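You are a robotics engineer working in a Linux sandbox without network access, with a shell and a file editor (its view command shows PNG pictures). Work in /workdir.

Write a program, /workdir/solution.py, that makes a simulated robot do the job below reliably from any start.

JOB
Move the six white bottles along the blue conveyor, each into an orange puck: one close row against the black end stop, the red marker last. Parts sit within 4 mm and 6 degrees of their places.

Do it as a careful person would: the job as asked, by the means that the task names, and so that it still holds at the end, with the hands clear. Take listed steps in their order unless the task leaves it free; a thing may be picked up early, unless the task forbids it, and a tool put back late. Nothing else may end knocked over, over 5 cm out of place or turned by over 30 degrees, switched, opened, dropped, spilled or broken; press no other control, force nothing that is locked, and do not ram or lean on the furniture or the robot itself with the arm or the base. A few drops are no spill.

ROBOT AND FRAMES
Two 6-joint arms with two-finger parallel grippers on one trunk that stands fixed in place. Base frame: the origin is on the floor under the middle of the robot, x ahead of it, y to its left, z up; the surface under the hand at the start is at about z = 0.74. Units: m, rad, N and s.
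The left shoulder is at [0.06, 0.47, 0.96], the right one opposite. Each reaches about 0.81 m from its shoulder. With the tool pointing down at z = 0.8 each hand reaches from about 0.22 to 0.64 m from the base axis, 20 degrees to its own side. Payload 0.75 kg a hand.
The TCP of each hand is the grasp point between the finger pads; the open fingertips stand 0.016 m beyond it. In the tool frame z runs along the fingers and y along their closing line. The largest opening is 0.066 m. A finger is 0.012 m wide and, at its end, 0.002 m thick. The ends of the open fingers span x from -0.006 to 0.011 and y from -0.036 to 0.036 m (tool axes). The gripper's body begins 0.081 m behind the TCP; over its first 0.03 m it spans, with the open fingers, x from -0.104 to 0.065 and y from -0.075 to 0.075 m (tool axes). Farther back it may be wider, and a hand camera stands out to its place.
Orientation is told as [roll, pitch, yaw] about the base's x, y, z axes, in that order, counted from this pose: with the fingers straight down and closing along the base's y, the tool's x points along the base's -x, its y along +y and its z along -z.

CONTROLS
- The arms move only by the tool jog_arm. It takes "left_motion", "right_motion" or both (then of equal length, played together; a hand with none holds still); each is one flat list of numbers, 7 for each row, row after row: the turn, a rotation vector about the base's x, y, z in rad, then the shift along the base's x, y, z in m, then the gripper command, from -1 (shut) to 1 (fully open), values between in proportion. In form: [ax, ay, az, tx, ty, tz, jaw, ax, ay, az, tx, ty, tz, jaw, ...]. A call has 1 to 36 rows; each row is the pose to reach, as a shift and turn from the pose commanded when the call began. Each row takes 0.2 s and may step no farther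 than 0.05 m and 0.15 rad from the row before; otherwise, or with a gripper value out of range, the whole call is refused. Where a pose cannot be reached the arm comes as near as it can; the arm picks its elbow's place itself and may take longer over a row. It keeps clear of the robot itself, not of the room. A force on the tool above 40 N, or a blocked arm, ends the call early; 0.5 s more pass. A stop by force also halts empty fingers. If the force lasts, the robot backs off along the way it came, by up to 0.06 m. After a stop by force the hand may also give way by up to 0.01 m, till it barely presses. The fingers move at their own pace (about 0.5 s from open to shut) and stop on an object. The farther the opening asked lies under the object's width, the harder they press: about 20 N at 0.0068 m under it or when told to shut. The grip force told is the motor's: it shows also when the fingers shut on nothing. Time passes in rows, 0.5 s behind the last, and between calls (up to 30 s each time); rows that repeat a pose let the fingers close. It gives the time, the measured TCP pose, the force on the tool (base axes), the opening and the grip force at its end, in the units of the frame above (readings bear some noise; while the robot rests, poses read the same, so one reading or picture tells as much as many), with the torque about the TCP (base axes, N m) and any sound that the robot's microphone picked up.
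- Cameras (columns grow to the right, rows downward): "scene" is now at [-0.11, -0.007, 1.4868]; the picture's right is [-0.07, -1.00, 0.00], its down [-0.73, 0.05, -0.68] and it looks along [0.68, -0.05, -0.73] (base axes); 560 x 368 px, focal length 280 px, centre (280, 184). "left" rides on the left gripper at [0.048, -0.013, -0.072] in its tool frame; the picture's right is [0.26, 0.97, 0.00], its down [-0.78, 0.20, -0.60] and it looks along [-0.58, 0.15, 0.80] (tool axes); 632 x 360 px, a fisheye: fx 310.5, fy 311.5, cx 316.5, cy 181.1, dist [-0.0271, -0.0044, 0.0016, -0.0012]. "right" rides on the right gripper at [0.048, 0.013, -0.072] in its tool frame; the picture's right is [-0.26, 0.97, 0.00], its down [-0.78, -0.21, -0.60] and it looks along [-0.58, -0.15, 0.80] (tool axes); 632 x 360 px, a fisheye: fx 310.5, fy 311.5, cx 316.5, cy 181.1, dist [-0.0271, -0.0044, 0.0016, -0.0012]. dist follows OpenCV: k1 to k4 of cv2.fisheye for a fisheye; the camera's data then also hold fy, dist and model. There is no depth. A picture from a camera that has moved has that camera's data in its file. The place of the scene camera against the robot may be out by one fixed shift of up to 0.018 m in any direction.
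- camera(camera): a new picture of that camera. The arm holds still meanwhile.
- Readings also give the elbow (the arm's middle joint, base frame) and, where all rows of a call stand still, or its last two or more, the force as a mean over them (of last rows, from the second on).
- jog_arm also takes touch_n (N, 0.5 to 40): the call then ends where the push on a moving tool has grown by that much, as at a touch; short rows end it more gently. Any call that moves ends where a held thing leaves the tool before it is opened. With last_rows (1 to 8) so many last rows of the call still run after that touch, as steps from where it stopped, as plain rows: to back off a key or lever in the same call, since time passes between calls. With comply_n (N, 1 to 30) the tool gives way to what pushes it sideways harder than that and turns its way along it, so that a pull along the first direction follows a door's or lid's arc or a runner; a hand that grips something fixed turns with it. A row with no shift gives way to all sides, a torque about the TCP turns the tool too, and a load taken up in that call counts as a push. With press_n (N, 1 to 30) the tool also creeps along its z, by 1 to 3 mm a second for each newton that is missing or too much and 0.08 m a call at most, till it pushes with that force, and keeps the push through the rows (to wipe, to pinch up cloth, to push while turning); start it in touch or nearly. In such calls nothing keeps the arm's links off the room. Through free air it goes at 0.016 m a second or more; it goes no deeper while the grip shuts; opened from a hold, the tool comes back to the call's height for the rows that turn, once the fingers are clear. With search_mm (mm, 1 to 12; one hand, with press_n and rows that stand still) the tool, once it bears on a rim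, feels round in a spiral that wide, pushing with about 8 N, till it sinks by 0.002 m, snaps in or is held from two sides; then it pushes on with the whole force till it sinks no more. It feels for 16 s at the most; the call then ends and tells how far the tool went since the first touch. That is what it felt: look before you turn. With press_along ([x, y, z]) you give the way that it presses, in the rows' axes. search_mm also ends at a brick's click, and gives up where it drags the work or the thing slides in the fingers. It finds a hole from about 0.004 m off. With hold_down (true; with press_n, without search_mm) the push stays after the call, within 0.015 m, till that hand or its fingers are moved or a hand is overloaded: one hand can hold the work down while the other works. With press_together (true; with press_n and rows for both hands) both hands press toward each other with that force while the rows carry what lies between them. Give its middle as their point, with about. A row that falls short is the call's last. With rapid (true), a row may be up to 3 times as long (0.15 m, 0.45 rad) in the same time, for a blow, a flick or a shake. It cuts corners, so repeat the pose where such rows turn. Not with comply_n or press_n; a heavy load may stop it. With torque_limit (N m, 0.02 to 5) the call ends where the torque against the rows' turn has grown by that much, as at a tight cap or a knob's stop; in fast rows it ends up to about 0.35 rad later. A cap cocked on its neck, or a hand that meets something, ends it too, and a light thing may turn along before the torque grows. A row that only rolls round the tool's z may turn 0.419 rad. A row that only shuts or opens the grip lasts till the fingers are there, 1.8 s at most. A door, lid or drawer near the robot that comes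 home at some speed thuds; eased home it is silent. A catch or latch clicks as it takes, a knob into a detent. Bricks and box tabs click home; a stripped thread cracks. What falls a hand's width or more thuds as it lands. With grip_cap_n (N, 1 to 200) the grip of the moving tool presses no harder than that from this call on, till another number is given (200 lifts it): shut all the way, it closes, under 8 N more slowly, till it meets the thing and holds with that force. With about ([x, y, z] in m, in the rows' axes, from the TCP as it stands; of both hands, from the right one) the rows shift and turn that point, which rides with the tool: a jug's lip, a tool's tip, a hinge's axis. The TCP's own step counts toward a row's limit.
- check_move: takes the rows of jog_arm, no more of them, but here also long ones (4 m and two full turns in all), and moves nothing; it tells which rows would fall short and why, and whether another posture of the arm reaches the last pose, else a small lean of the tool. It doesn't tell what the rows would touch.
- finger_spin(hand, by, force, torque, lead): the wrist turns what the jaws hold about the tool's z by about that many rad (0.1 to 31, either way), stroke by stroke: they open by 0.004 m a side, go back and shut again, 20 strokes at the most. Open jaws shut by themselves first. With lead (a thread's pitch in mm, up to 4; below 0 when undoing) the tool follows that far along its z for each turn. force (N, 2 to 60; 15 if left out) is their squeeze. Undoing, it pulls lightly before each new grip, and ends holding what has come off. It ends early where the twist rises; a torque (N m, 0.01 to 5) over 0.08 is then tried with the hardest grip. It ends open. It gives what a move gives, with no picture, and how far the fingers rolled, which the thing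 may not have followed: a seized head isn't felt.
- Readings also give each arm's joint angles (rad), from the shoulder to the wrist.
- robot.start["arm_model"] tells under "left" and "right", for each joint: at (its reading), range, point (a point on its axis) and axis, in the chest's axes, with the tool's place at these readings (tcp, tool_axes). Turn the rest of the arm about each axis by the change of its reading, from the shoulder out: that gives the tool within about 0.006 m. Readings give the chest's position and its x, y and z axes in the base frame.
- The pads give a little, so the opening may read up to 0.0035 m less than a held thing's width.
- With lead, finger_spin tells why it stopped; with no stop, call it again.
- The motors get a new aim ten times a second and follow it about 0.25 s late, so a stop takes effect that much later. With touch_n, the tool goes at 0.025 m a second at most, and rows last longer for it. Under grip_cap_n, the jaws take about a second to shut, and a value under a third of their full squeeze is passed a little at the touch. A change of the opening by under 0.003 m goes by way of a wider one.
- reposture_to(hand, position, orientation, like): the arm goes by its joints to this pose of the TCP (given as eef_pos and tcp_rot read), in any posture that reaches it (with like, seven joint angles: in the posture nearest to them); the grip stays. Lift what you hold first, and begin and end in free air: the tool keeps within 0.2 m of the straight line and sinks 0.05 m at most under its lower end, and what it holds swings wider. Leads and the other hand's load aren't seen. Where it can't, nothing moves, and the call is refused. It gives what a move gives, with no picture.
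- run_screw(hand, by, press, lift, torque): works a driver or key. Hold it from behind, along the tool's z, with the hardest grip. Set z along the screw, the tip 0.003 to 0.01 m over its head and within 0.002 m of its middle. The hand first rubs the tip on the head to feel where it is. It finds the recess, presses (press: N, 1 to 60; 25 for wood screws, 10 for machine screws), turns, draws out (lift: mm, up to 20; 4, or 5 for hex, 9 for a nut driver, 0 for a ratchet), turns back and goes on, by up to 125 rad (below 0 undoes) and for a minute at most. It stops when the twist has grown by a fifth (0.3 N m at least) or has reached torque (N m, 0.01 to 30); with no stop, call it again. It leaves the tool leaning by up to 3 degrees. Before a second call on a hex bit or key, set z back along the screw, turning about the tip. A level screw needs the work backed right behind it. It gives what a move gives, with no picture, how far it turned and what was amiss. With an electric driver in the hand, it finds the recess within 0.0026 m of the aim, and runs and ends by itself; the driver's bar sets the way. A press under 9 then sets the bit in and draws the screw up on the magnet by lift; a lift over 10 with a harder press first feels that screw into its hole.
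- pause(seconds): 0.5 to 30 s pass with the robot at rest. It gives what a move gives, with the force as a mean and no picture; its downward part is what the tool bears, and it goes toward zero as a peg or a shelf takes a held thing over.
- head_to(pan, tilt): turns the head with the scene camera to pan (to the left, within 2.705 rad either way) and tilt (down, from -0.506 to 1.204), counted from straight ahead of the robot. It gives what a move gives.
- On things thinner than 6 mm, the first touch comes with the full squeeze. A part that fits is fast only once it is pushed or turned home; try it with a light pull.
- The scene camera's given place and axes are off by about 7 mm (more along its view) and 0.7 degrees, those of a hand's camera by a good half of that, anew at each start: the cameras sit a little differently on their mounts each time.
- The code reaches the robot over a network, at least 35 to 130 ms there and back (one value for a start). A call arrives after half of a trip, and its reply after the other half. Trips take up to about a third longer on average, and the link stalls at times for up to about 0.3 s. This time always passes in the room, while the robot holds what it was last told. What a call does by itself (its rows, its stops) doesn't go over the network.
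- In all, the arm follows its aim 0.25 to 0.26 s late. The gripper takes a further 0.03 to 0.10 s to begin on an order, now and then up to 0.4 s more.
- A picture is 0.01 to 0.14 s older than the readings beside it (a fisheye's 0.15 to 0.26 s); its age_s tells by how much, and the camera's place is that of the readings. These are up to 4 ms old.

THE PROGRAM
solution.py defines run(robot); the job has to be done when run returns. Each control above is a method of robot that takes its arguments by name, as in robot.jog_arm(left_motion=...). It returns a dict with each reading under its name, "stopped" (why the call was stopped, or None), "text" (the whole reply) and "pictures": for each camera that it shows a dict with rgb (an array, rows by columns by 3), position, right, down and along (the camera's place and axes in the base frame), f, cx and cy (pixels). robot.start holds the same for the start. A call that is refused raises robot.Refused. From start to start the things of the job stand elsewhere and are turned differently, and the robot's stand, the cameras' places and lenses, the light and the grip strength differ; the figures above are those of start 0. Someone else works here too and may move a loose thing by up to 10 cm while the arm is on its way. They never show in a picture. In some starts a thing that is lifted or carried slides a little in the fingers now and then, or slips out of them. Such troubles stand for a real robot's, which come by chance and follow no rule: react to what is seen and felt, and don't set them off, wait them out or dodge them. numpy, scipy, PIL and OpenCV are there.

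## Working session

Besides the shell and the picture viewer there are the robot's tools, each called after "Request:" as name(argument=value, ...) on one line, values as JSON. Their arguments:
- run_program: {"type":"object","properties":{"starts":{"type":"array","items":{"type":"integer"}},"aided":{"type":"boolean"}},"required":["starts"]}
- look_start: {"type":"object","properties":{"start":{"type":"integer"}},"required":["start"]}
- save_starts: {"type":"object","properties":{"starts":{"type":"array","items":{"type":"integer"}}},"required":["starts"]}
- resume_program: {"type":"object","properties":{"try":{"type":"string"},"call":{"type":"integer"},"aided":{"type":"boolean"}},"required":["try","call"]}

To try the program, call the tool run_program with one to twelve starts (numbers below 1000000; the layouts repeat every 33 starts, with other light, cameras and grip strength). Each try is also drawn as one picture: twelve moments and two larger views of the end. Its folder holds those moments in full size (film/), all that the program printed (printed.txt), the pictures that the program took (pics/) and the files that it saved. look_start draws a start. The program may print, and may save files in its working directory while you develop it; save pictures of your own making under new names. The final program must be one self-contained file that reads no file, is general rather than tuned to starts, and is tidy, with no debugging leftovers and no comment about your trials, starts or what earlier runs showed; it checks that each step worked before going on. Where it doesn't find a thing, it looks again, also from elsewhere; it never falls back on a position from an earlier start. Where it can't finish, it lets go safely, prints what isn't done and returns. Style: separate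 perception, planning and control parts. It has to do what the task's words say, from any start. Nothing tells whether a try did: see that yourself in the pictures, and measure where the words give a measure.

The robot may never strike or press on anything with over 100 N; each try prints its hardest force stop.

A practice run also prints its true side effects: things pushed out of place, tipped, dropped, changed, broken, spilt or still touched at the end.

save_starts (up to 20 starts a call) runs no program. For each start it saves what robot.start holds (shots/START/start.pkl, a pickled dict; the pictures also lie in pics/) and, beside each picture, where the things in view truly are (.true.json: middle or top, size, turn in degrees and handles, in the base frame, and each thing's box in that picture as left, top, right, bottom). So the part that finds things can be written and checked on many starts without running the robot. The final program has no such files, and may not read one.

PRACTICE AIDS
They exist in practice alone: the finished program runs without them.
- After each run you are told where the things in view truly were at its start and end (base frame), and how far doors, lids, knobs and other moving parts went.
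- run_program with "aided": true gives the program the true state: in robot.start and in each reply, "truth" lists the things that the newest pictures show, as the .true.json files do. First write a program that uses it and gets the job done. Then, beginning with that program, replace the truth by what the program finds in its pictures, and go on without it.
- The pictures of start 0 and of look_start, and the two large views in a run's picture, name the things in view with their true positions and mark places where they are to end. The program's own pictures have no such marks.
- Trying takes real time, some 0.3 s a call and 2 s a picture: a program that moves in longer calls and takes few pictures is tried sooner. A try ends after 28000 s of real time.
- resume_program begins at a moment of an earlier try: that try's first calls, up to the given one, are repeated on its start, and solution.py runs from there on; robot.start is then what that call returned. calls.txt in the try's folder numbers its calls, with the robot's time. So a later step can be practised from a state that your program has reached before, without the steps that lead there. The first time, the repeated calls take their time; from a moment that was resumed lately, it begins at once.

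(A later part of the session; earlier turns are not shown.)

```bash
cd /workdir; ls runs/003_start0 runs/003_start0/*/; cut -c1-400 runs/003_start0/printed.txt | head -120; cat runs/003_start0/calls.txt
```

```text
runs/003_start0:
calls.txt
film
film.png
pics
printed.txt
solution.py

runs/003_start0/film/:
00_0s.png
01_0s.png
02_3s.png
03_3s.png
04_3s.png
05_3s.png
06_9s.png
07_9s.png
08_9s.png
09_9s.png
10_10s.png
11_10s.png

runs/003_start0/pics/:
000_left.json
000_left.png
000_right.json
000_right.png
000_scene.json
000_scene.png
003_scene.json
003_scene.png
006_right.json
006_right.png
008_right.json
008_right.png
011_right.json
011_right.png
013_right.json
013_right.png
[{'name': 'orange puck', 'centre': [0.384, -0.291, 0.754], 'size': [0.05, 0.05, 0.028], 'yaw': 86.0, 'tilt': 0, 'foot_top_z': [0.74, 0.768]}, {'name': 'white bottle', 'centre': [0.567, 0.035, 0.85], 'size': [0.035, 0.035, 0.096], 'yaw': -62.0, 'tilt': 0, 'foot_top_z': [0.802, 0.898]}, {'name': 'orange puck', 'centre': [0.442, -0.155, 0.754], 'size': [0.05, 0.05, 0.028], 'yaw': 56.0, 'tilt': 0, 'fo
time_s: 1.2
left_eef_pos: [0.3022, 0.5519, 1.0955]
left_tcp_rot: [-0.005, 0.018, 0.0]
left_wrist_force: [4.1, 2.9, 3.5]
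left_torque: [0.04, -0.05, -0.1]
left_opening: 0.0659
left_grasp_force: 0.2
left_joint angles: [-0.326, -0.323, 0.0, 1.787, 0.0, 1.696, -0.326]
left_elbow: [0.0235, 0.4567, 1.2636]
right_eef_pos: [0.3155, -0.1589, 1.0463]
right_tcp_rot: [-0.014, 0.014, 0.002]
right_wrist_force: [-1.3, -1.0, -1.2]
right_torque: [0.04, -0.08, 0.0]
right_opening: 0.0658
right_grasp_force: 0.1
right_joint angles: [0.881, 0.161, 0.0, 1.414, 0.003, 1.59, 0.88]
right_elbow: [0.1293, -0.3847, 1.2476]
chest position: [0.0001, 0.0001, 0.9601]
chest axes: [[1.0, 0.0, 0.0], [0.0, 1.0, 0.0], [0.0, 0.0, 1.0]]
head pan, tilt: [-0.072, 0.824]
time_s: 3.3
left_eef_pos: [0.301, 0.551, 1.095]
left_tcp_rot: [-0.005, 0.018, 0.0]
left_wrist_force: [4.9, 2.3, 3.6]
left_torque: [-0.06, 0.04, -0.11]
left_opening: 0.0659
left_grasp_force: 0.1
left_joint angles: [-0.325, -0.328, 0.0, 1.794, 0.0, 1.695, -0.325]
left_elbow: [0.0226, 0.457, 1.2617]
right_eef_pos: [0.3029, -0.5495, 1.0956]
right_tcp_rot: [0.005, 0.018, 0.002]
right_wrist_force: [5.1, -0.7, 2.9]
right_torque: [-0.1, -0.08, -0.06]
right_opening: 0.0658
right_grasp_force: 0.1
right_joint angles: [-0.316, -0.325, 0.0, 1.787, -0.002, 1.696, -0.319]
right_elbow: [0.0213, -0.4585, 1.2643]
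chest position: [0.0001, 0.0001, 0.9601]
chest axes: [[1.0, -0.0001, 0.0], [0.0001, 1.0, 0.0], [0.0, 0.0, 1.0]]
head pan, tilt: [-0.072, 0.824]
taken
[{'name': 'orange puck', 'centre': [0.384, -0.291, 0.754], 'size': [0.05, 0.05, 0.028], 'yaw': 86.0, 'tilt': 0, 'foot_top_z': [0.74, 0.768]}, {'name': 'white bottle', 'centre': [0.567, 0.035, 0.85], 'size': [0.035, 0.035, 0.096], 'yaw': -62.0, 'tilt': 0, 'foot_top_z': [0.802, 0.898]}, {'name': 'orange puck', 'centre': [0.442, -0.155, 0.754], 'size': [0.05, 0.05, 0.028], 'yaw': 56.0, 'tilt': 0, 'fo
time_s: 4.5
left_eef_pos: [0.3009, 0.5509, 1.0949]
left_tcp_rot: [-0.005, 0.018, 0.0]
left_wrist_force: [4.3, 2.6, 2.8]
left_torque: [-0.06, 0.02, -0.08]
left_opening: 0.0659
left_grasp_force: 0.0
left_joint angles: [-0.325, -0.328, 0.0, 1.794, 0.0, 1.695, -0.325]
left_elbow: [0.0226, 0.457, 1.2617]
right_eef_pos: [0.3027, -0.5494, 1.0954]
right_tcp_rot: [0.005, 0.018, 0.002]
right_wrist_force: [5.5, -0.5, 1.9]
right_torque: [-0.07, -0.06, -0.07]
right_opening: 0.0658
right_grasp_force: 0.1
right_joint angles: [-0.316, -0.325, 0.0, 1.789, -0.002, 1.696, -0.319]
right_elbow: [0.0213, -0.4585, 1.2643]
chest position: [0.0001, 0.0001, 0.9601]
chest axes: [[1.0, 0.0, 0.0], [0.0, 1.0, 0.0], [0.0, 0.0, 1.0]]
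head pan, tilt: [-0.148, 0.7] dict_keys([])
time_s: 6.4
left_eef_pos: [0.3007, 0.5509, 1.0948]
left_tcp_rot: [-0.005, 0.018, 0.0]
left_wrist_force: [3.9, 2.1, 1.4]
left_torque: [-0.07, 0.06, -0.05]
left_opening: 0.0659
left_grasp_force: 0.0
left_joint angles: [-0.325, -0.33, 0.0, 1.796, 0.0, 1.695, -0.325]
left_elbow: [0.0189, 0.4563, 1.2613]
right_eef_pos: [0.5159, -0.1524, 0.9881]
right_tcp_rot: [-0.023, -0.469, 0.009]
right_wrist_force: [-7.8, -7.7, -1.3]
right_torque: [-0.08, 0.11, 0.03]
right_opening: 0.0658
right_grasp_force: 0.0
right_joint angles: [0.721, 0.469, 0.0, 1.216, -0.353, 1.129, 0.815]
right_elbow: [0.201, -0.344, 1.2022]
chest position: [0.0001, 0.0001, 0.9601]
chest axes: [[1.0, 0.0001, 0.0], [-0.0001, 1.0, 0.0], [0.0, 0.0, 1.0]]
head pan, tilt: [-0.148, 0.7]
time_s: 7.4
left_eef_pos: [0.3007, 0.5508, 1.0948]
left_tcp_rot: [-0.005, 0.018, 0.0]
left_wrist_force: [3.6, 2.1, 2.4]
left_torque: [-0.03, 0.07, -0.09]
left_opening: 0.0659
left_grasp_force: 0.1
left_joint angles: [-0.325, -0.33, 0.0, 1.796, 0.0, 1.695, -0.325]
left_elbow: [0.0189, 0.4563, 1.2613]
right_eef_pos: [0.5748, -0.1517, 0.9663]
right_tcp_rot: [-0.024, -0.667, 0.016]
right_wrist_force: [-7.6, -6.4, -0.8]
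right_torque: [-0.07, 0.07, -0.04]
right_opening: 0.0658
right_grasp_force: 0.1
right_joint angles: [0.688, 0.569, 0.0, 1.194, -0.536, 0.915, 0.911]
right_elbow: [0.2221, -0.3311, 1.1808]
chest position: [0.0001, 0.0001, 0.9601]
chest axes: [[1.0, 0.0, 0.0], [0.0, 1.0, 0.0], [0.0, 0.0, 1.0]]
head pan, tilt: [-0.148, 0.7]
time_s: 8.9
left_eef_pos: [0.3006, 0.5507, 1.0947]
left_tcp_rot: [-0.005, 0.018, 0.0]
left_wrist_force: [3.4, 2.8, 1.4]
left_torque: [-0.03, 0.04, -0.05]
left_opening: 0.0659
left_grasp_force: 0.1
left_joint angles: [-0.325, -0.33, 0.0, 1.796, 0.0, 1.695, -0.325]
left_elbow: [0.0189, 0.4563, 1.2613]
right_eef_pos: [0.5618, -0.3723, 0.9198]
right_tcp_rot: [-0.013, 0.019, -0.007]
right_wrist_force: [-10.5, -2.7, -0.9]
right_torque: [0.0, -0.07, -0.07]
right_opening: 0.0658
right_grasp_force: 0.1
right_joint angles: [0.195, 0.607, 0.0, 1.141, -0.009, 1.415, 0.204]
right_elbow: [0.2747, -0.427, 1.1727]
1 1.2 s reposture_to
2 3.3 s reposture_to
3 3.3 s camera
4 4.5 s head_to
5 6.4 s reposture_to
6 6.4 s camera
7 7.4 s reposture_to
8 7.5 s camera
9 8.9 s reposture_to
10 8.9 s camera
11 9.7 s jog_arm
12 9.7 s camera
13 9.8 s check_move
```

View /workdir/runs/003_start0/film.png

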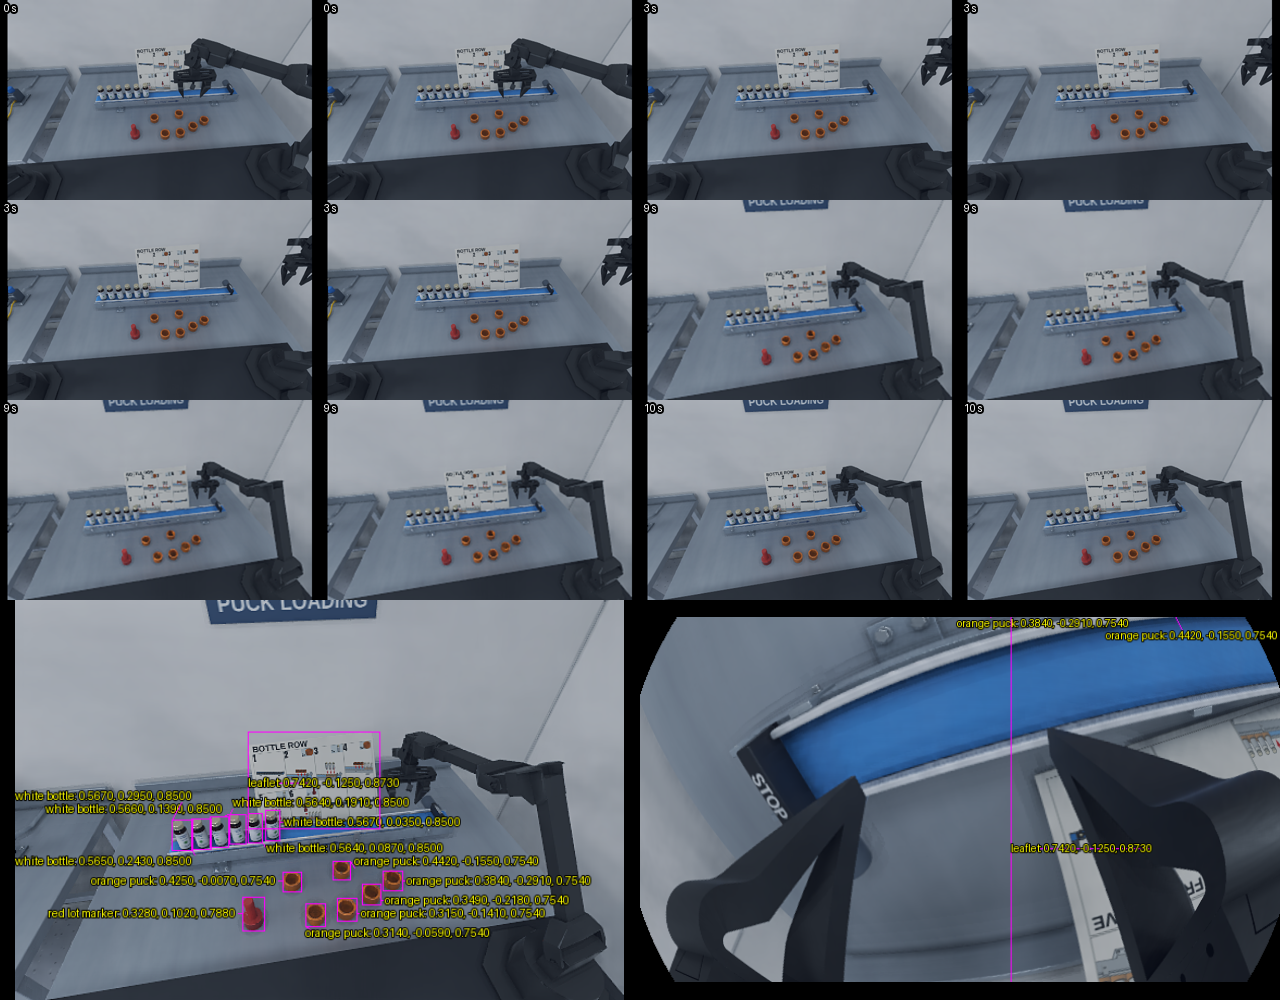

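```bash
cd /workdir; python3 -c "
from PIL import Image
p='runs/003_start0/pics/'
W=Image.new('RGB',(1580,1800))
W.paste(Image.open(p+'006_right.png').rotate(180).resize((1580,900),Image.LANCZOS),(0,0))
W.paste(Image.open(p+'008_right.png').rotate(180).resize((1580,900),Image.LANCZOS),(0,900))
W.save('v/a.png')
W=Image.new('RGB',(1264,1440))
W.paste(Image.open(p+'011_right.png').resize((1264,720),Image.LANCZOS),(0,0))
W.paste(Image.open(p+'003_scene.png').crop((140,70,440,240)).resize((1264,720),Image.LANCZOS),(0,720))
W.save('v/b.png')
"; tail -25 runs/003_start0/printed.txt | cut -c1-1500
```

```text
chest axes: [[1.0, -0.0001, 0.0], [0.0001, 1.0, 0.0], [0.0, 0.0, 1.0]]
head pan, tilt: [-0.148, 0.7]
time_s: 9.7
left_eef_pos: [0.3006, 0.5507, 1.0947]
left_tcp_rot: [-0.005, 0.018, 0.0]
left_wrist_force: [4.0, 1.6, 2.6]
left_torque: [-0.04, 0.05, -0.03]
left_opening: 0.0659
left_grasp_force: 0.1
left_joint angles: [-0.325, -0.33, 0.0, 1.796, 0.0, 1.695, -0.325]
left_elbow: [0.0189, 0.4563, 1.2613]
right_eef_pos: [0.563, -0.3707, 0.8965]
right_tcp_rot: [-0.005, 0.009, -0.004]
right_wrist_force: [-0.1, 1.2, 2.1]
right_torque: [-0.07, 0.09, -0.08]
right_opening: 0.0658
right_grasp_force: 0.0
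right_joint angles: [0.195, 0.625, 0.0, 1.19, -0.002, 1.337, 0.199]
right_elbow: [0.2796, -0.4272, 1.1685]
right joints allow a turn about the tool's z of: [2.793, -3.142]
chest position: [0.0001, 0.0001, 0.9601]
chest axes: [[1.0, 0.0, 0.0], [0.0, 1.0, 0.0], [0.0, 0.0, 1.0]]
head pan, tilt: [-0.148, 0.7] dict_keys([])
{'stopped': None, 'time_s': 9.7, 'left_eef_pos': [0.3006, 0.5507, 1.0947], 'left_tcp_rot': [-0.005, 0.018, 0.0], 'left_wrist_force': [4.0, 1.6, 2.6], 'left_torque': [-0.04, 0.05, -0.03], 'left_opening': 0.0659, 'left_grasp_force': 0.1, 'left_joint angles': [-0.325, -0.33, 0.0, 1.796, 0.0, 1.695, -0.325], 'left_elbow': [0.0189, 0.4563, 1.2613], 'right_eef_pos': [0.563, -0.3707, 0.8965], 'right_tcp_rot': [-0.005, 0.009, -0.004], 'right_wrist_force': [-0.1, 1.2, 2.1], 'right_torque': [-0.07, 0.09, -0.08], 'right_opening': 0.0658, 'right_grasp_force': 0.0, 'right_joint angles': [0.195, 0.625, 0.0, 1.19, -0.002, 1.337, 0.199], 'right_elbow': [0.2796, -0.4272, 1.1685], "right joints allow a turn about the tool's z of": [2.793, -3.142], 'chest position': [0.0001, 0.0001, 0.9601], 'chest axes': [[1.0, 0.0, 0.0], [0.0, 1.0, 0.0], [0.0, 0.0, 1.0]], 'head pan, tilt': [-0.148, 0.7], 'truth': [{'name': 'orange puck', 'centre': [0.384, -0.291, 0.754], 'size': [0.05, 0.05, 0.028], 'yaw': 86.0, 'tilt': 0, 'foot_top_z': [0.74, 0.768]}, {'name': 'white bottle', 'centre': [0.567, 0.035, 0.85], 'size': [0.035, 0.035, 0.096], 'yaw': -62.0, 'tilt': 0, 'foot_top_z': [0.802, 0.898]}, {'name': 'orange puck', 'centre': [0.442, -0.155, 0.754], 'size': [0.05, 0.05, 0.028], 'yaw': 56.0, 'tilt': 0, 'foot_top_z': [0.74, 0.768]}, {'name': 'white bottle', 'centre': [0.564, 0.087, 0.85], 'size': [0.035, 0.035, 0.096], 'yaw': -53.0, 'tilt': 0, 'foot_top_z': [0.802, 0.898]}, {'name': 'orange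 puck', 'centre': [0
{'stopped': None, 'text': 'right hand would fall short: row 1, 2, 3, 4 (row 1: joint 2 at its end (1 is at the shoulder); short by 0.196 m and 0.0 rad; no clear posture reaches the last pose from here)', 'right hand would fall short': 'row 1, 2, 3, 4 (row 1: joint 2 at its end (1 is at the shoulder); short by 0.196 m and 0.0 rad; no clear posture reaches the last pose from here)', 'truth': [{'name': 'orange puck', 'centre': [0.384, -0.291, 0.754], 'size': [0.05, 0.05, 0.028], 'yaw': 86.0, 'tilt': 0, 'foot_top_z': [0.74, 0.768]}, {'name': 'white bottle', 'centre': [0.567, 0.035, 0.85], 'size': [0.035, 0.035, 0.096], 'yaw': -62.0, 'tilt': 0, 'foot_top_z': [0.802, 0.898]}, {'name': 'orange puck', 'centre': [0.442, -0.155, 0.754], 'size': [0.05, 0.05, 0.028], 'yaw': 56.0, 'tilt': 0, 'foot_top_z': [0.74, 0.768]}, {'name': 'white bottle', 'centre': [0.564, 0.087, 0.85], 'size': [0.035, 0.035, 0.096], 'yaw': -53.0, 'tilt': 0, 'foot_top_z': [0.802, 0.898]}, {'name': 'orange puck', 'centre': [0.349, -0.218, 0.754], 'size': [0.05, 0.05, 0.028], 'yaw': -86.0, 'tilt': 0, 'foot_top_z': [0.74, 0.768]}, {'name': 'white bottle', 'centre': [0.566, 0.139, 0.85], 'size': [0.035, 0.035, 0.096], 'yaw': -60.0, 'tilt': 0, 'foot_top_z': [0.802, 0.898]}, {'name': 'orange puck', 'centre': [0.315, -0.141, 0.754], 'size': [0.05, 0.05, 0.028], 'yaw': 158.0, 'tilt': 0, 'foot_top_z': [0.74, 0.768]}, {'name': 'white bottle', 'centre': [0.564, 0.191, 0.85], 'size': [0.035, 0.035, 0.096], 'yaw': -112.0, 'tilt
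```

View /workdir/v/a.png

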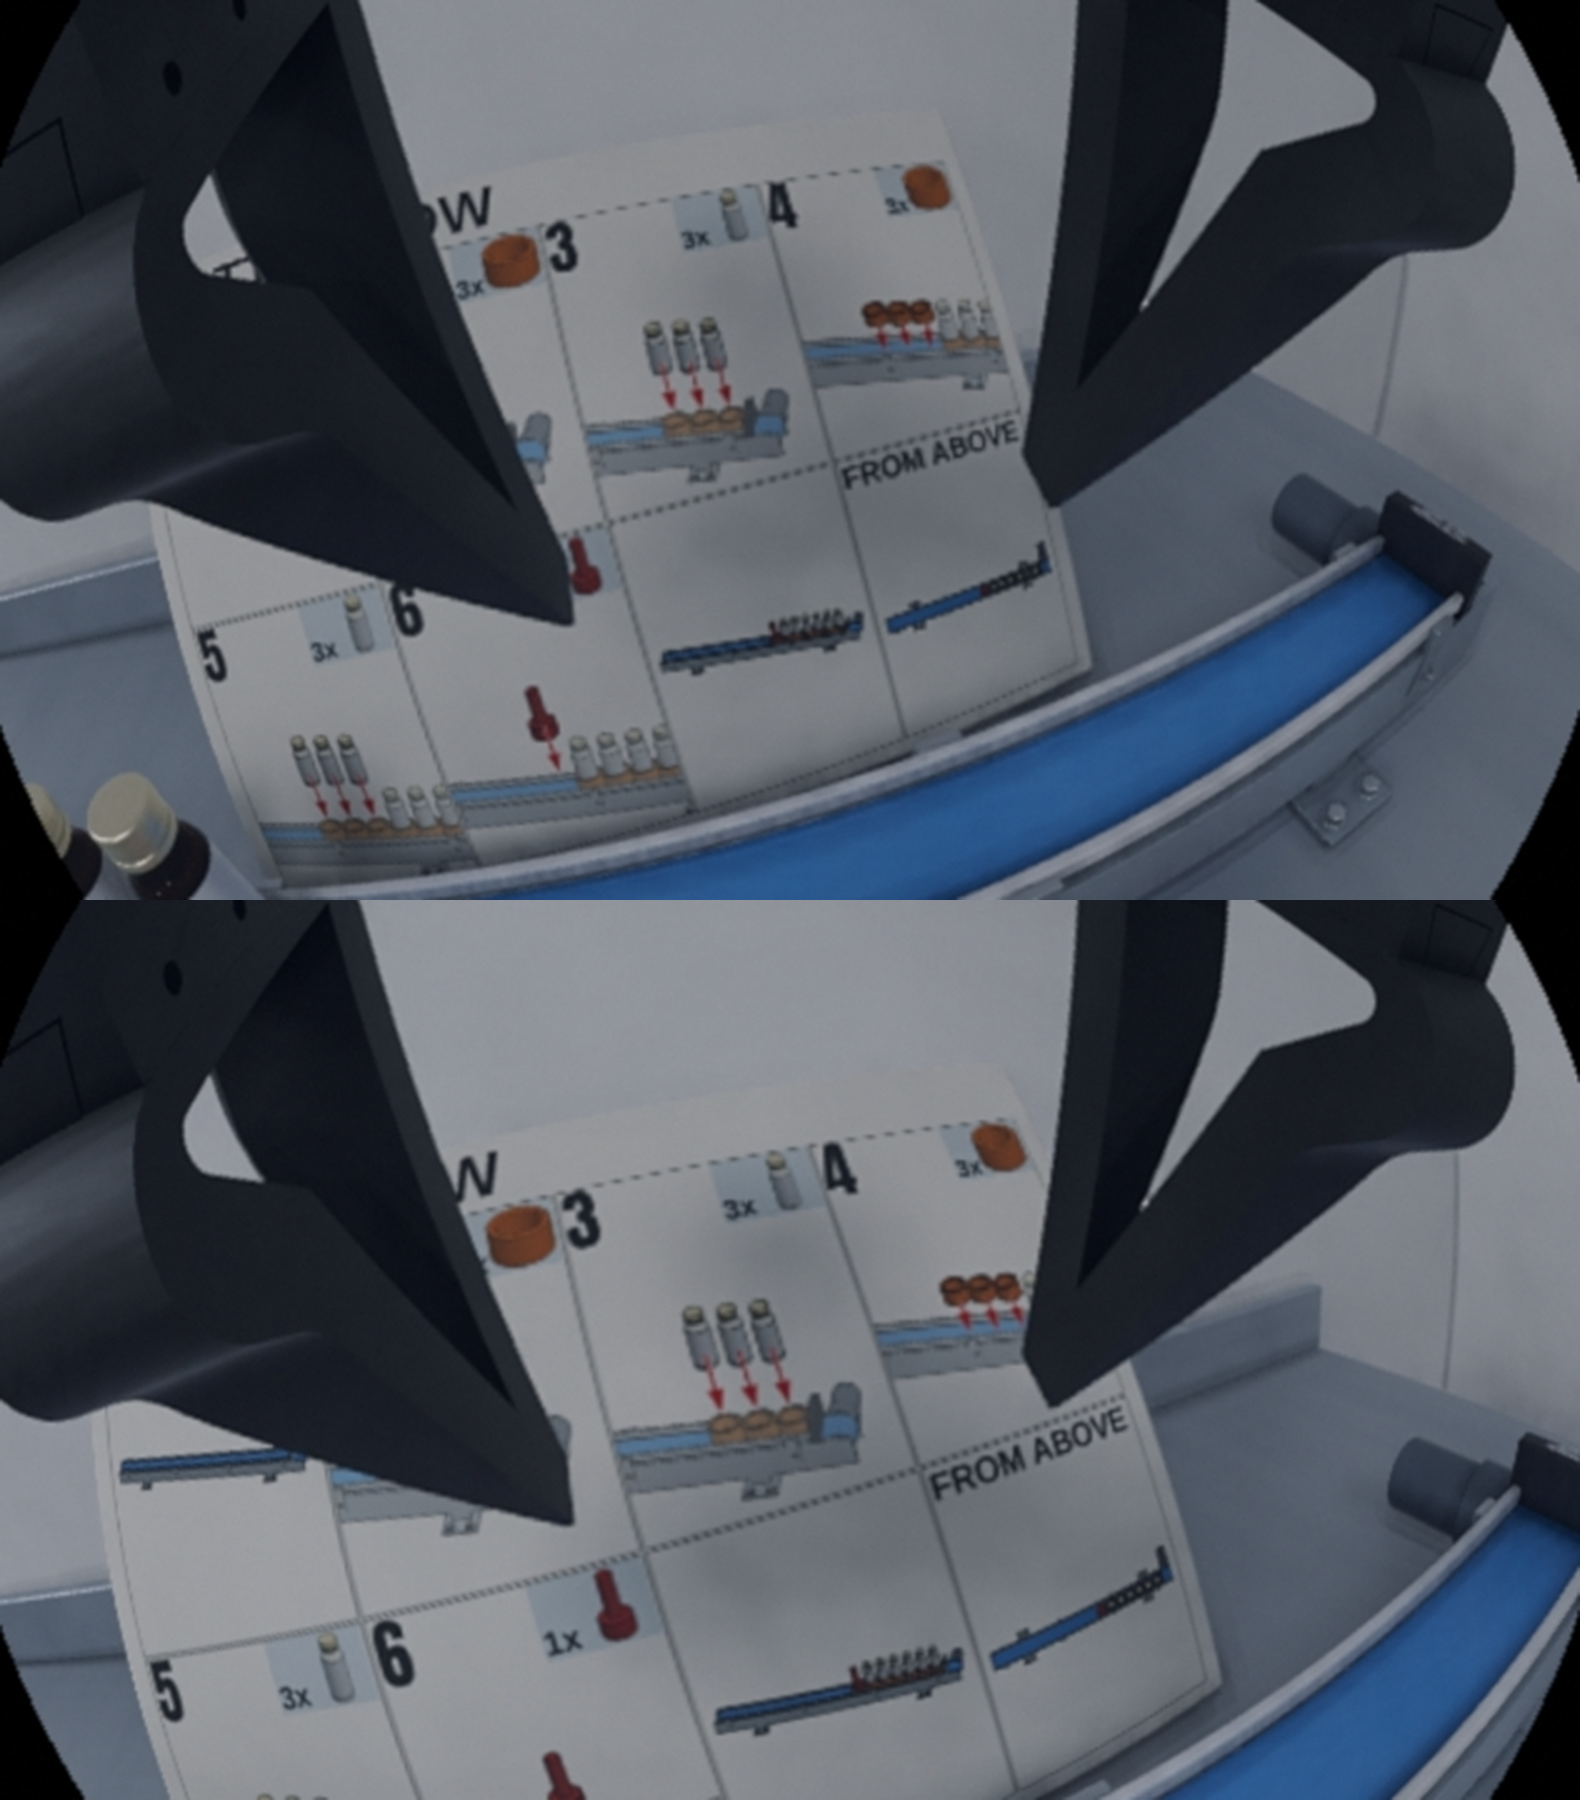

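View /workdir/v/b.png

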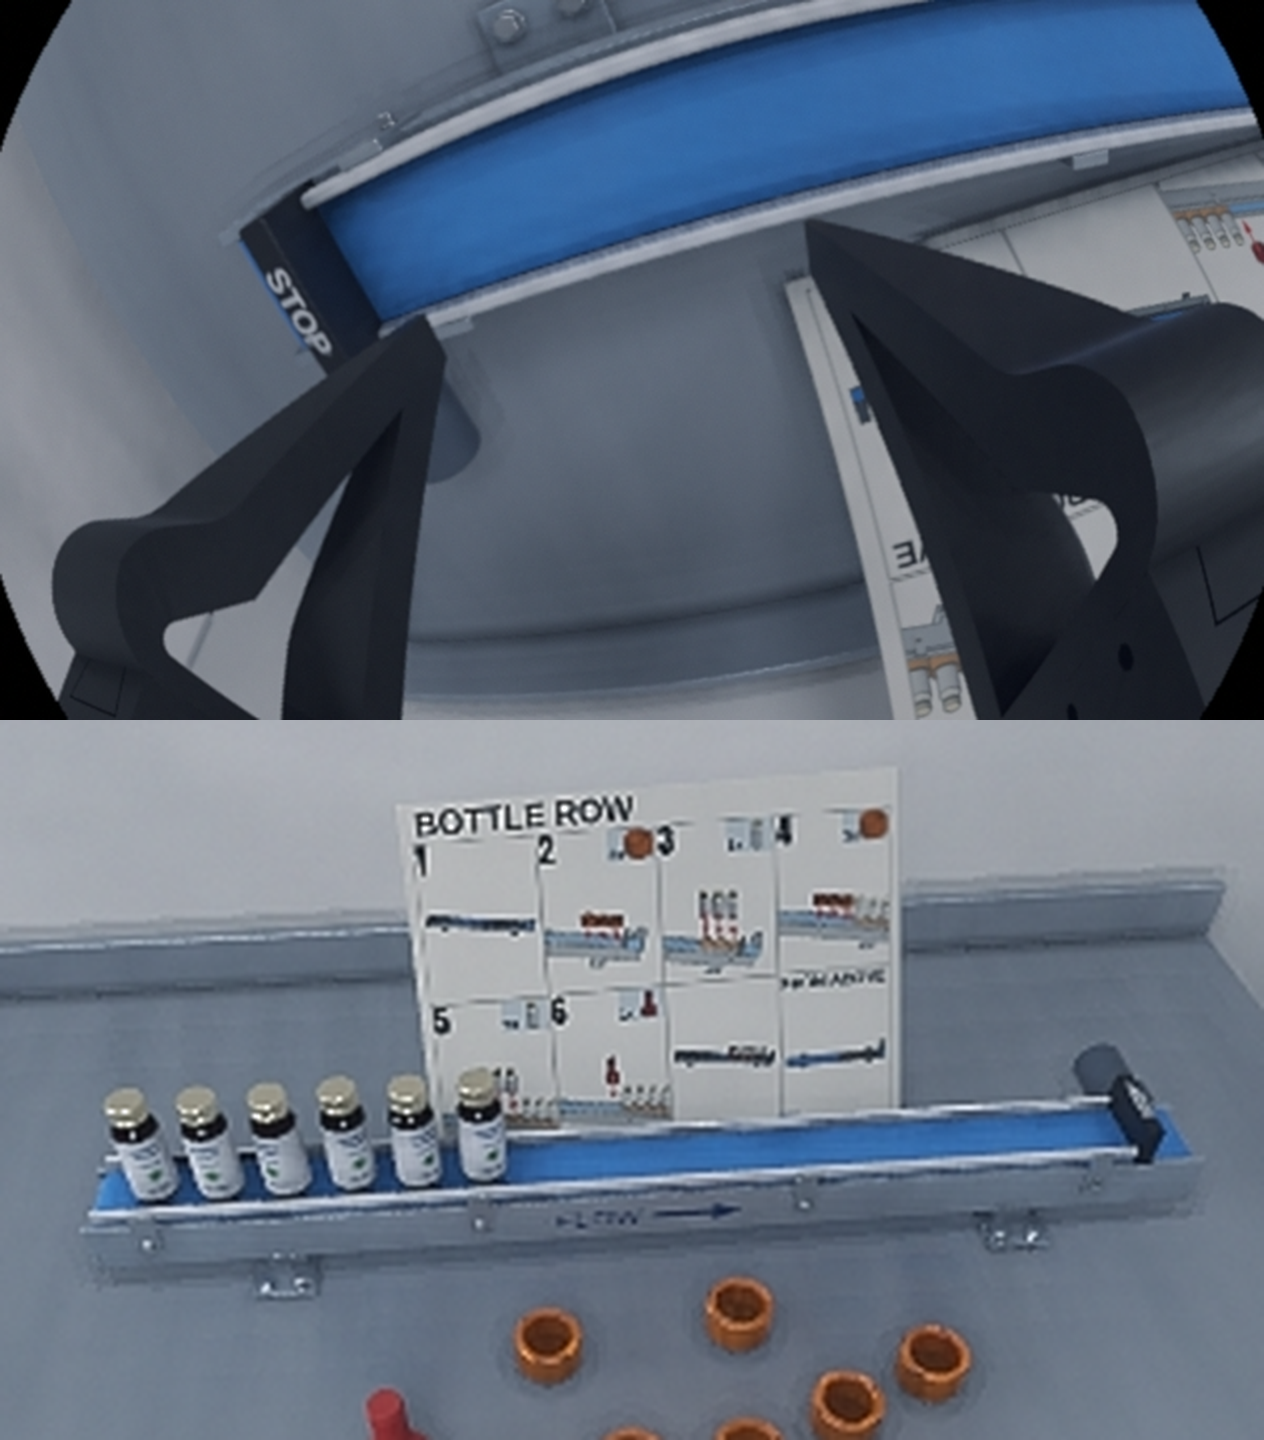

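```bash
cd /workdir; cat > solution.py <<'E'
import numpy as np, pickle
from scipy.spatial.transform import Rotation as Rot
def run(robot):
    log=[dict(kind='start',r=robot.start)]
    R0=np.diag([-1.,1,-1])
    def go(hand,pos,tilt,az,spin=0):
        R=Rot.from_euler('z',az)*Rot.from_euler('y',-tilt)*Rot.from_euler('z',spin)
        try:
            r=robot.reposture_to(hand=hand,position=list(map(float,pos)),orientation=list(map(float,R.as_euler('xyz'))))
        except robot.Refused as e:
            print('refused',pos,e); return None
        r=robot.pause(seconds=0.6)
        return r
    def shot(hand,r):
        if r is None: return
        p=robot.camera(camera=hand)
        log.append(dict(kind=hand,r=r,p=p))
    go('left',[0.3,0.55,1.1],0,0)
    go('right',[0.3,-0.55,1.1],0,0)
    shot('scene',robot.pause(seconds=0.5))
    T=robot.start['truth']
    P=np.array([t['centre'] for t in T if 'puck' in t['name']]); c=P.mean(0)
    for hand,sy in (('right',-0.47),('left',0.47)):
        for pos,tilt,daz,spin in [((0.36,-0.14,0.95),0,None,0),((0.30,-0.14,0.92),-0.3,None,0),((0.45,-0.15,0.95),-0.3,None,0),((0.4,-0.1,0.95),0,0,0),((0.4,-0.05,0.95),0.3,0,0),
                ((0.4,-0.25,0.95),0,0,0.7),((0.4,-0.25,0.95),0,0,1.4),((0.35,0.0,0.95),0,0,-1.2),((0.35,0.05,0.93),0.4,0,-0.5),((0.3,-0.3,0.93),0.0,0,0.8),((0.42,-0.2,1.02),-0.2,None,0)]:
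            pos=np.array(pos)
            if hand=='left':
                pos[1]=-pos[1]; spin=-spin
            az=0 if daz is None else np.arctan2(pos[1]-sy,pos[0]-0.06)
            shot(hand,go(hand,pos,tilt,az,spin))
        go(hand,[0.3,sy*1.17,1.1],0,0)
    pickle.dump(log,open('log.pkl','wb'))
E
```

```text
(no output)
```

Request:
run_program(starts=[2,7], aided=true)

```text
start 2: the program ran to its end; ended at 83 s after 76 calls; force stops 0; side effects: none; picture: runs/004_start2/film.png
truly, at the start (base frame, m): orange puck middle [0.362, -0.166, 0.754], turned 90.0 degrees; white bottle middle [0.567, 0.135, 0.85], turned -62.0 degrees; orange puck middle [0.46, -0.232, 0.754], turned -97.0 degrees; white bottle middle [0.564, 0.187, 0.85], turned -53.0 degrees; orange puck middle [0.488, -0.094, 0.754], turned -100.0 degrees; white bottle middle [0.566, 0.239, 0.85], turned -60.0 degrees; orange puck middle [0.39, -0.081, 0.754], turned -156.0 degrees; white bottle middle [0.564, 0.291, 0.85], turned -112.0 degrees; orange puck middle [0.31, 0.022, 0.754], turned 9.0 degrees; white bottle middle [0.565, 0.343, 0.85], turned -90.0 degrees; orange puck middle [0.451, 0.08, 0.754], turned -60.0 degrees; white bottle middle [0.567, 0.395, 0.85], turned -61.0 degrees; red lot marker middle [0.463, 0.175, 0.788], turned -6.0 degrees
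truly, at the end (base frame, m): orange puck middle [0.362, -0.166, 0.754], turned 90.0 degrees; white bottle middle [0.567, 0.135, 0.85], turned -62.0 degrees; orange puck middle [0.46, -0.232, 0.754], turned -97.0 degrees; white bottle middle [0.564, 0.187, 0.85], turned -53.0 degrees; orange puck middle [0.488, -0.094, 0.754], turned -100.0 degrees; white bottle middle [0.566, 0.239, 0.85], turned -60.0 degrees; orange puck middle [0.39, -0.081, 0.754], turned -156.0 degrees; white bottle middle [0.564, 0.291, 0.85], turned -112.0 degrees; orange puck middle [0.31, 0.022, 0.754], turned 9.0 degrees; white bottle middle [0.565, 0.343, 0.85], turned -90.0 degrees; orange puck middle [0.451, 0.08, 0.754], turned -60.0 degrees; white bottle middle [0.567, 0.395, 0.85], turned -61.0 degrees; red lot marker middle [0.463, 0.175, 0.788], turned -6.0 degrees

start 7: the program ran to its end; ended at 78 s after 76 calls; force stops 0; side effects: none; picture: runs/004_start7/film.png
truly, at the start (base frame, m): orange puck middle [0.386, -0.332, 0.754], turned 92.0 degrees; white bottle middle [0.567, 0.135, 0.85], turned -62.0 degrees; orange puck middle [0.458, -0.214, 0.754], turned 91.0 degrees; white bottle middle [0.564, 0.187, 0.85], turned -53.0 degrees; orange puck middle [0.289, -0.042, 0.754], turned 173.0 degrees; white bottle middle [0.566, 0.239, 0.85], turned -60.0 degrees; orange puck middle [0.49, -0.045, 0.754], turned 103.0 degrees; white bottle middle [0.564, 0.291, 0.85], turned -112.0 degrees; orange puck middle [0.442, 0.037, 0.754], turned 79.0 degrees; white bottle middle [0.565, 0.343, 0.85], turned -90.0 degrees; orange puck middle [0.425, 0.159, 0.754], turned -98.0 degrees; white bottle middle [0.567, 0.395, 0.85], turned -61.0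 degrees; red lot marker middle [0.44, 0.282, 0.788], turned -133.0 degrees
truly, at the end (base frame, m): orange puck middle [0.386, -0.332, 0.754], turned 92.0 degrees; white bottle middle [0.567, 0.135, 0.85], turned -62.0 degrees; orange puck middle [0.458, -0.214, 0.754], turned 91.0 degrees; white bottle middle [0.564, 0.187, 0.85], turned -53.0 degrees; orange puck middle [0.289, -0.042, 0.754], turned 173.0 degrees; white bottle middle [0.566, 0.239, 0.85], turned -60.0 degrees; orange puck middle [0.49, -0.045, 0.754], turned 103.0 degrees; white bottle middle [0.564, 0.291, 0.85], turned -112.0 degrees; orange puck middle [0.442, 0.037, 0.754], turned 79.0 degrees; white bottle middle [0.565, 0.343, 0.85], turned -90.0 degrees; orange puck middle [0.425, 0.159, 0.754], turned -98.0 degrees; white bottle middle [0.567, 0.395, 0.85], turned -61.0 degrees; red lot marker middle [0.44, 0.282, 0.788], turned -133.0 degrees
```

```bash
cd /workdir; ls runs/004_start2; cat runs/004_start2/printed.txt; cat > geo.py <<'E'
import numpy as np, cv2, pickle
from scipy.spatial.transform import Rotation as Rot
from PIL import Image
R0=np.diag([-1.,1,-1])
class Cam:
    def __init__(s,p):
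        s.rgb=p['rgb']; s.pos=np.array(p['position'],float)
        R=np.array([p['right'],p['down'],p['along']],float).T
        u,_,vt=np.linalg.svd(R); s.R=u@vt
        s.fx=p['f']; s.fy=p.get('fy',p['f']); s.cx=p['cx']; s.cy=p['cy']; s.k=p.get('dist') if p.get('model')=='fisheye' else None
    def pix(s,X):
        X=np.asarray(X,float)
        if s.k is None: x,y=X[...,0]/X[...,2],X[...,1]/X[...,2]
        else:
            r=np.hypot(X[...,0],X[...,1])+1e-12; t=np.arctan2(r,X[...,2]); t2=t*t; k=s.k
            d=t*(1+t2*(k[0]+t2*(k[1]+t2*(k[2]+t2*k[3]))))/r
            x,y=X[...,0]*d,X[...,1]*d
        return np.stack([s.fx*x+s.cx,s.fy*y+s.cy],-1)
    def proj(s,P): return s.pix((np.asarray(P,float)-s.pos)@s.R)
    def rayc(s,uv):
        uv=np.asarray(uv,float); x=(uv[...,0]-s.cx)/s.fx; y=(uv[...,1]-s.cy)/s.fy
        if s.k is None:
            v=np.stack([x,y,np.ones_like(x)],-1); return v/np.linalg.norm(v,axis=-1,keepdims=True)
        d=np.hypot(x,y)+1e-12; t=d.copy(); k=s.k
        for _ in range(8):
            t2=t*t; t=d/(1+t2*(k[0]+t2*(k[1]+t2*(k[2]+t2*k[3]))))
        return np.stack([x/d*np.sin(t),y/d*np.sin(t),np.cos(t)],-1)
    def ray(s,uv): return s.rayc(uv)@s.R.T
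    def onz(s,uv,z):
        d=s.ray(uv); return s.pos+d*((z-s.pos[2])/d[...,2])[...,None]
def tool(r,h): return np.array(r[h+'_eef_pos']), Rot.from_euler('xyz',r[h+'_tcp_rot']).as_matrix()@R0
def sheet(ims,cols,name):
    h,w=ims[0].shape[:2]; rows=(len(ims)+cols-1)//cols
    W=np.zeros((rows*h,cols*w,3),np.uint8)
    for i,m in enumerate(ims): W[i//cols*h:i//cols*h+h,i%cols*w:i%cols*w+w]=m
    Image.fromarray(W).save(name)
def circle(c,r,z,n=48):
    a=np.linspace(0,2*np.pi,n,endpoint=False); return np.stack([c[0]+r*np.cos(a),c[1]+r*np.sin(a),np.full(n,z)],-1)
def dots(im,uv,col=(0,255,0),s=1):
    for u,v in np.asarray(uv).reshape(-1,2):
        if np.isfinite(u) and abs(u)<1e4 and abs(v)<1e4: cv2.circle(im,(int(round((u+.5)*s-.5)),int(round((v+.5)*s-.5))),0 if s<2 else 1,col,-1)
E
python3 -c "
from geo import *
L=pickle.load(open('runs/004_start2/log.pkl','rb'))
T=L[0]['r']['truth']
ims=[]
for e in L[2:]:
    c=Cam(e['p']['pictures'][e['kind']]); im=c.rgb.copy()
    p,R=tool(e['r'],e['kind'])
    print(e['kind'],np.round(R.T@(c.pos-p),4), np.round(Rot.from_matrix(R.T@c.R).as_rotvec(),3))
    for t in T:
        if 'puck' in t['name']: dots(im,c.proj(circle(t['centre'],.025,.768)))
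        if 'bottle' in t['name']: dots(im,c.proj(circle(t['centre'],.014,.898)))
    ims.append(im)
sheet([ims[i] for i in (0,2,4,6,8,11,13,15,17)],3,'v/a.png')
"
```

```text
calls.txt
film
film.png
log.pkl
pics
printed.txt
solution.py
right [ 0.0483  0.0126 -0.0725] [-0.449 -0.583  1.758]
right [ 0.0485  0.0128 -0.0725] [-0.449 -0.585  1.758]
right [ 0.0485  0.0127 -0.0725] [-0.448 -0.583  1.758]
right [ 0.0486  0.0132 -0.0723] [-0.448 -0.584  1.758]
right [ 0.0487  0.0131 -0.0726] [-0.448 -0.584  1.759]
right [ 0.0488  0.0131 -0.0725] [-0.448 -0.584  1.759]
right [ 0.0484  0.0132 -0.0726] [-0.446 -0.582  1.758]
right [ 0.0487  0.0125 -0.0726] [-0.449 -0.582  1.76 ]
right [ 0.0486  0.0129 -0.0723] [-0.447 -0.583  1.758]
right [ 0.0482  0.0131 -0.0729] [-0.448 -0.582  1.758]
right [ 0.0484  0.0127 -0.0726] [-0.448 -0.583  1.759]
left [ 0.0482 -0.0123 -0.0723] [-0.543 -0.42   1.263]
left [ 0.0482 -0.0122 -0.0726] [-0.544 -0.42   1.264]
left [ 0.0482 -0.0123 -0.0727] [-0.543 -0.42   1.264]
left [ 0.0484 -0.0122 -0.0722] [-0.544 -0.419  1.263]
left [ 0.0487 -0.0125 -0.0726] [-0.545 -0.419  1.264]
left [ 0.0487 -0.0122 -0.0723] [-0.545 -0.417  1.264]
left [ 0.049  -0.0127 -0.0722] [-0.545 -0.418  1.265]
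left [ 0.0483 -0.0124 -0.0726] [-0.545 -0.42   1.262]
left [ 0.0485 -0.0126 -0.0724] [-0.545 -0.42   1.263]
left [ 0.0488 -0.0128 -0.0723] [-0.546 -0.419  1.263]
left [ 0.048  -0.0125 -0.0723] [-0.545 -0.419  1.263]
```

View /workdir/v/a.png

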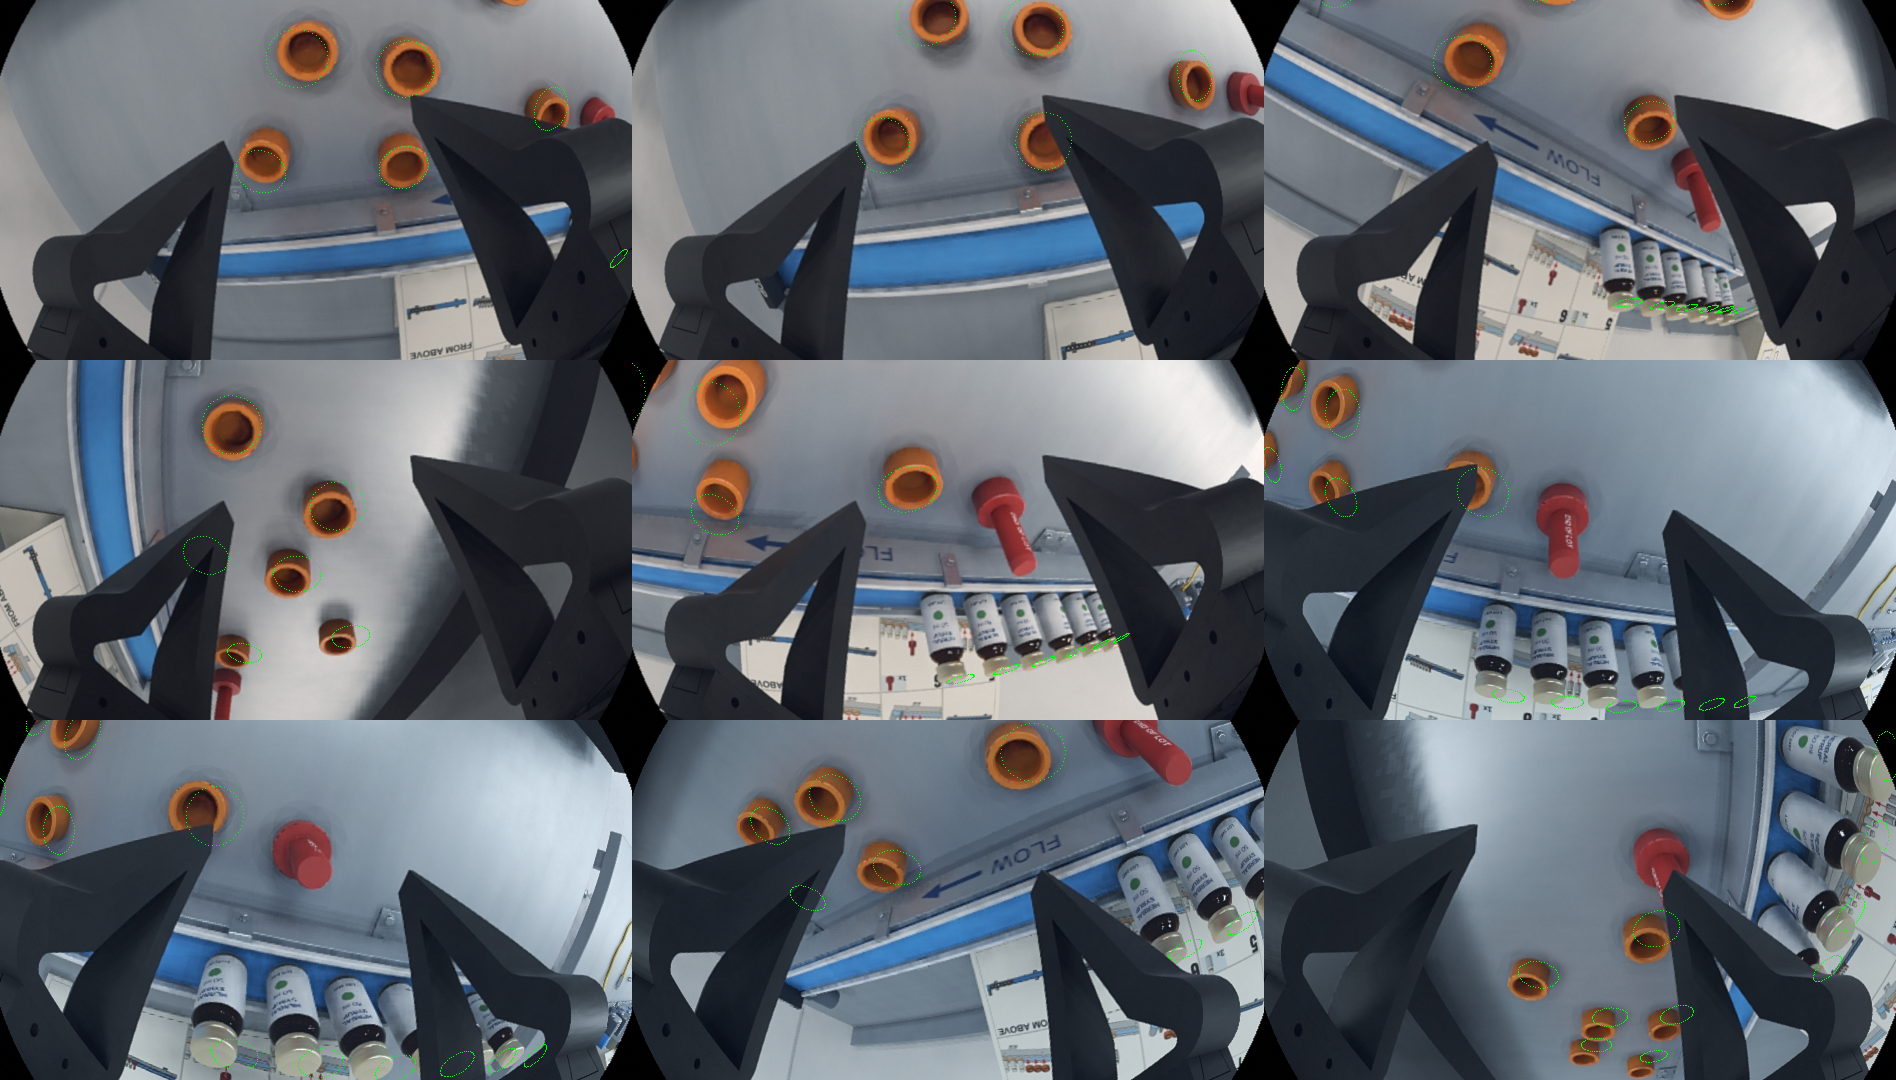

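```bash
cd /workdir; python3 -c "
from geo import *
L=pickle.load(open('runs/004_start2/log.pkl','rb'))
def im(i): e=L[2+i]; return e['p']['pictures'][e['kind']]['rgb']
def z(a,x,y,w,h,s): return cv2.resize(a[y:y+h,x:x+w],None,fx=s,fy=s,interpolation=cv2.INTER_CUBIC)
sheet([z(im(0),260,10,200,120,4),z(im(13),170,180,300,180,8/3),z(im(8),230,70,200,120,4),z(im(6),0,0,300,180,8/3),z(im(15),330,100,300,180,8/3),z(im(17),330,0,300,180,8/3)],2,'v/a.png')
"
```

```text
(no output)
```

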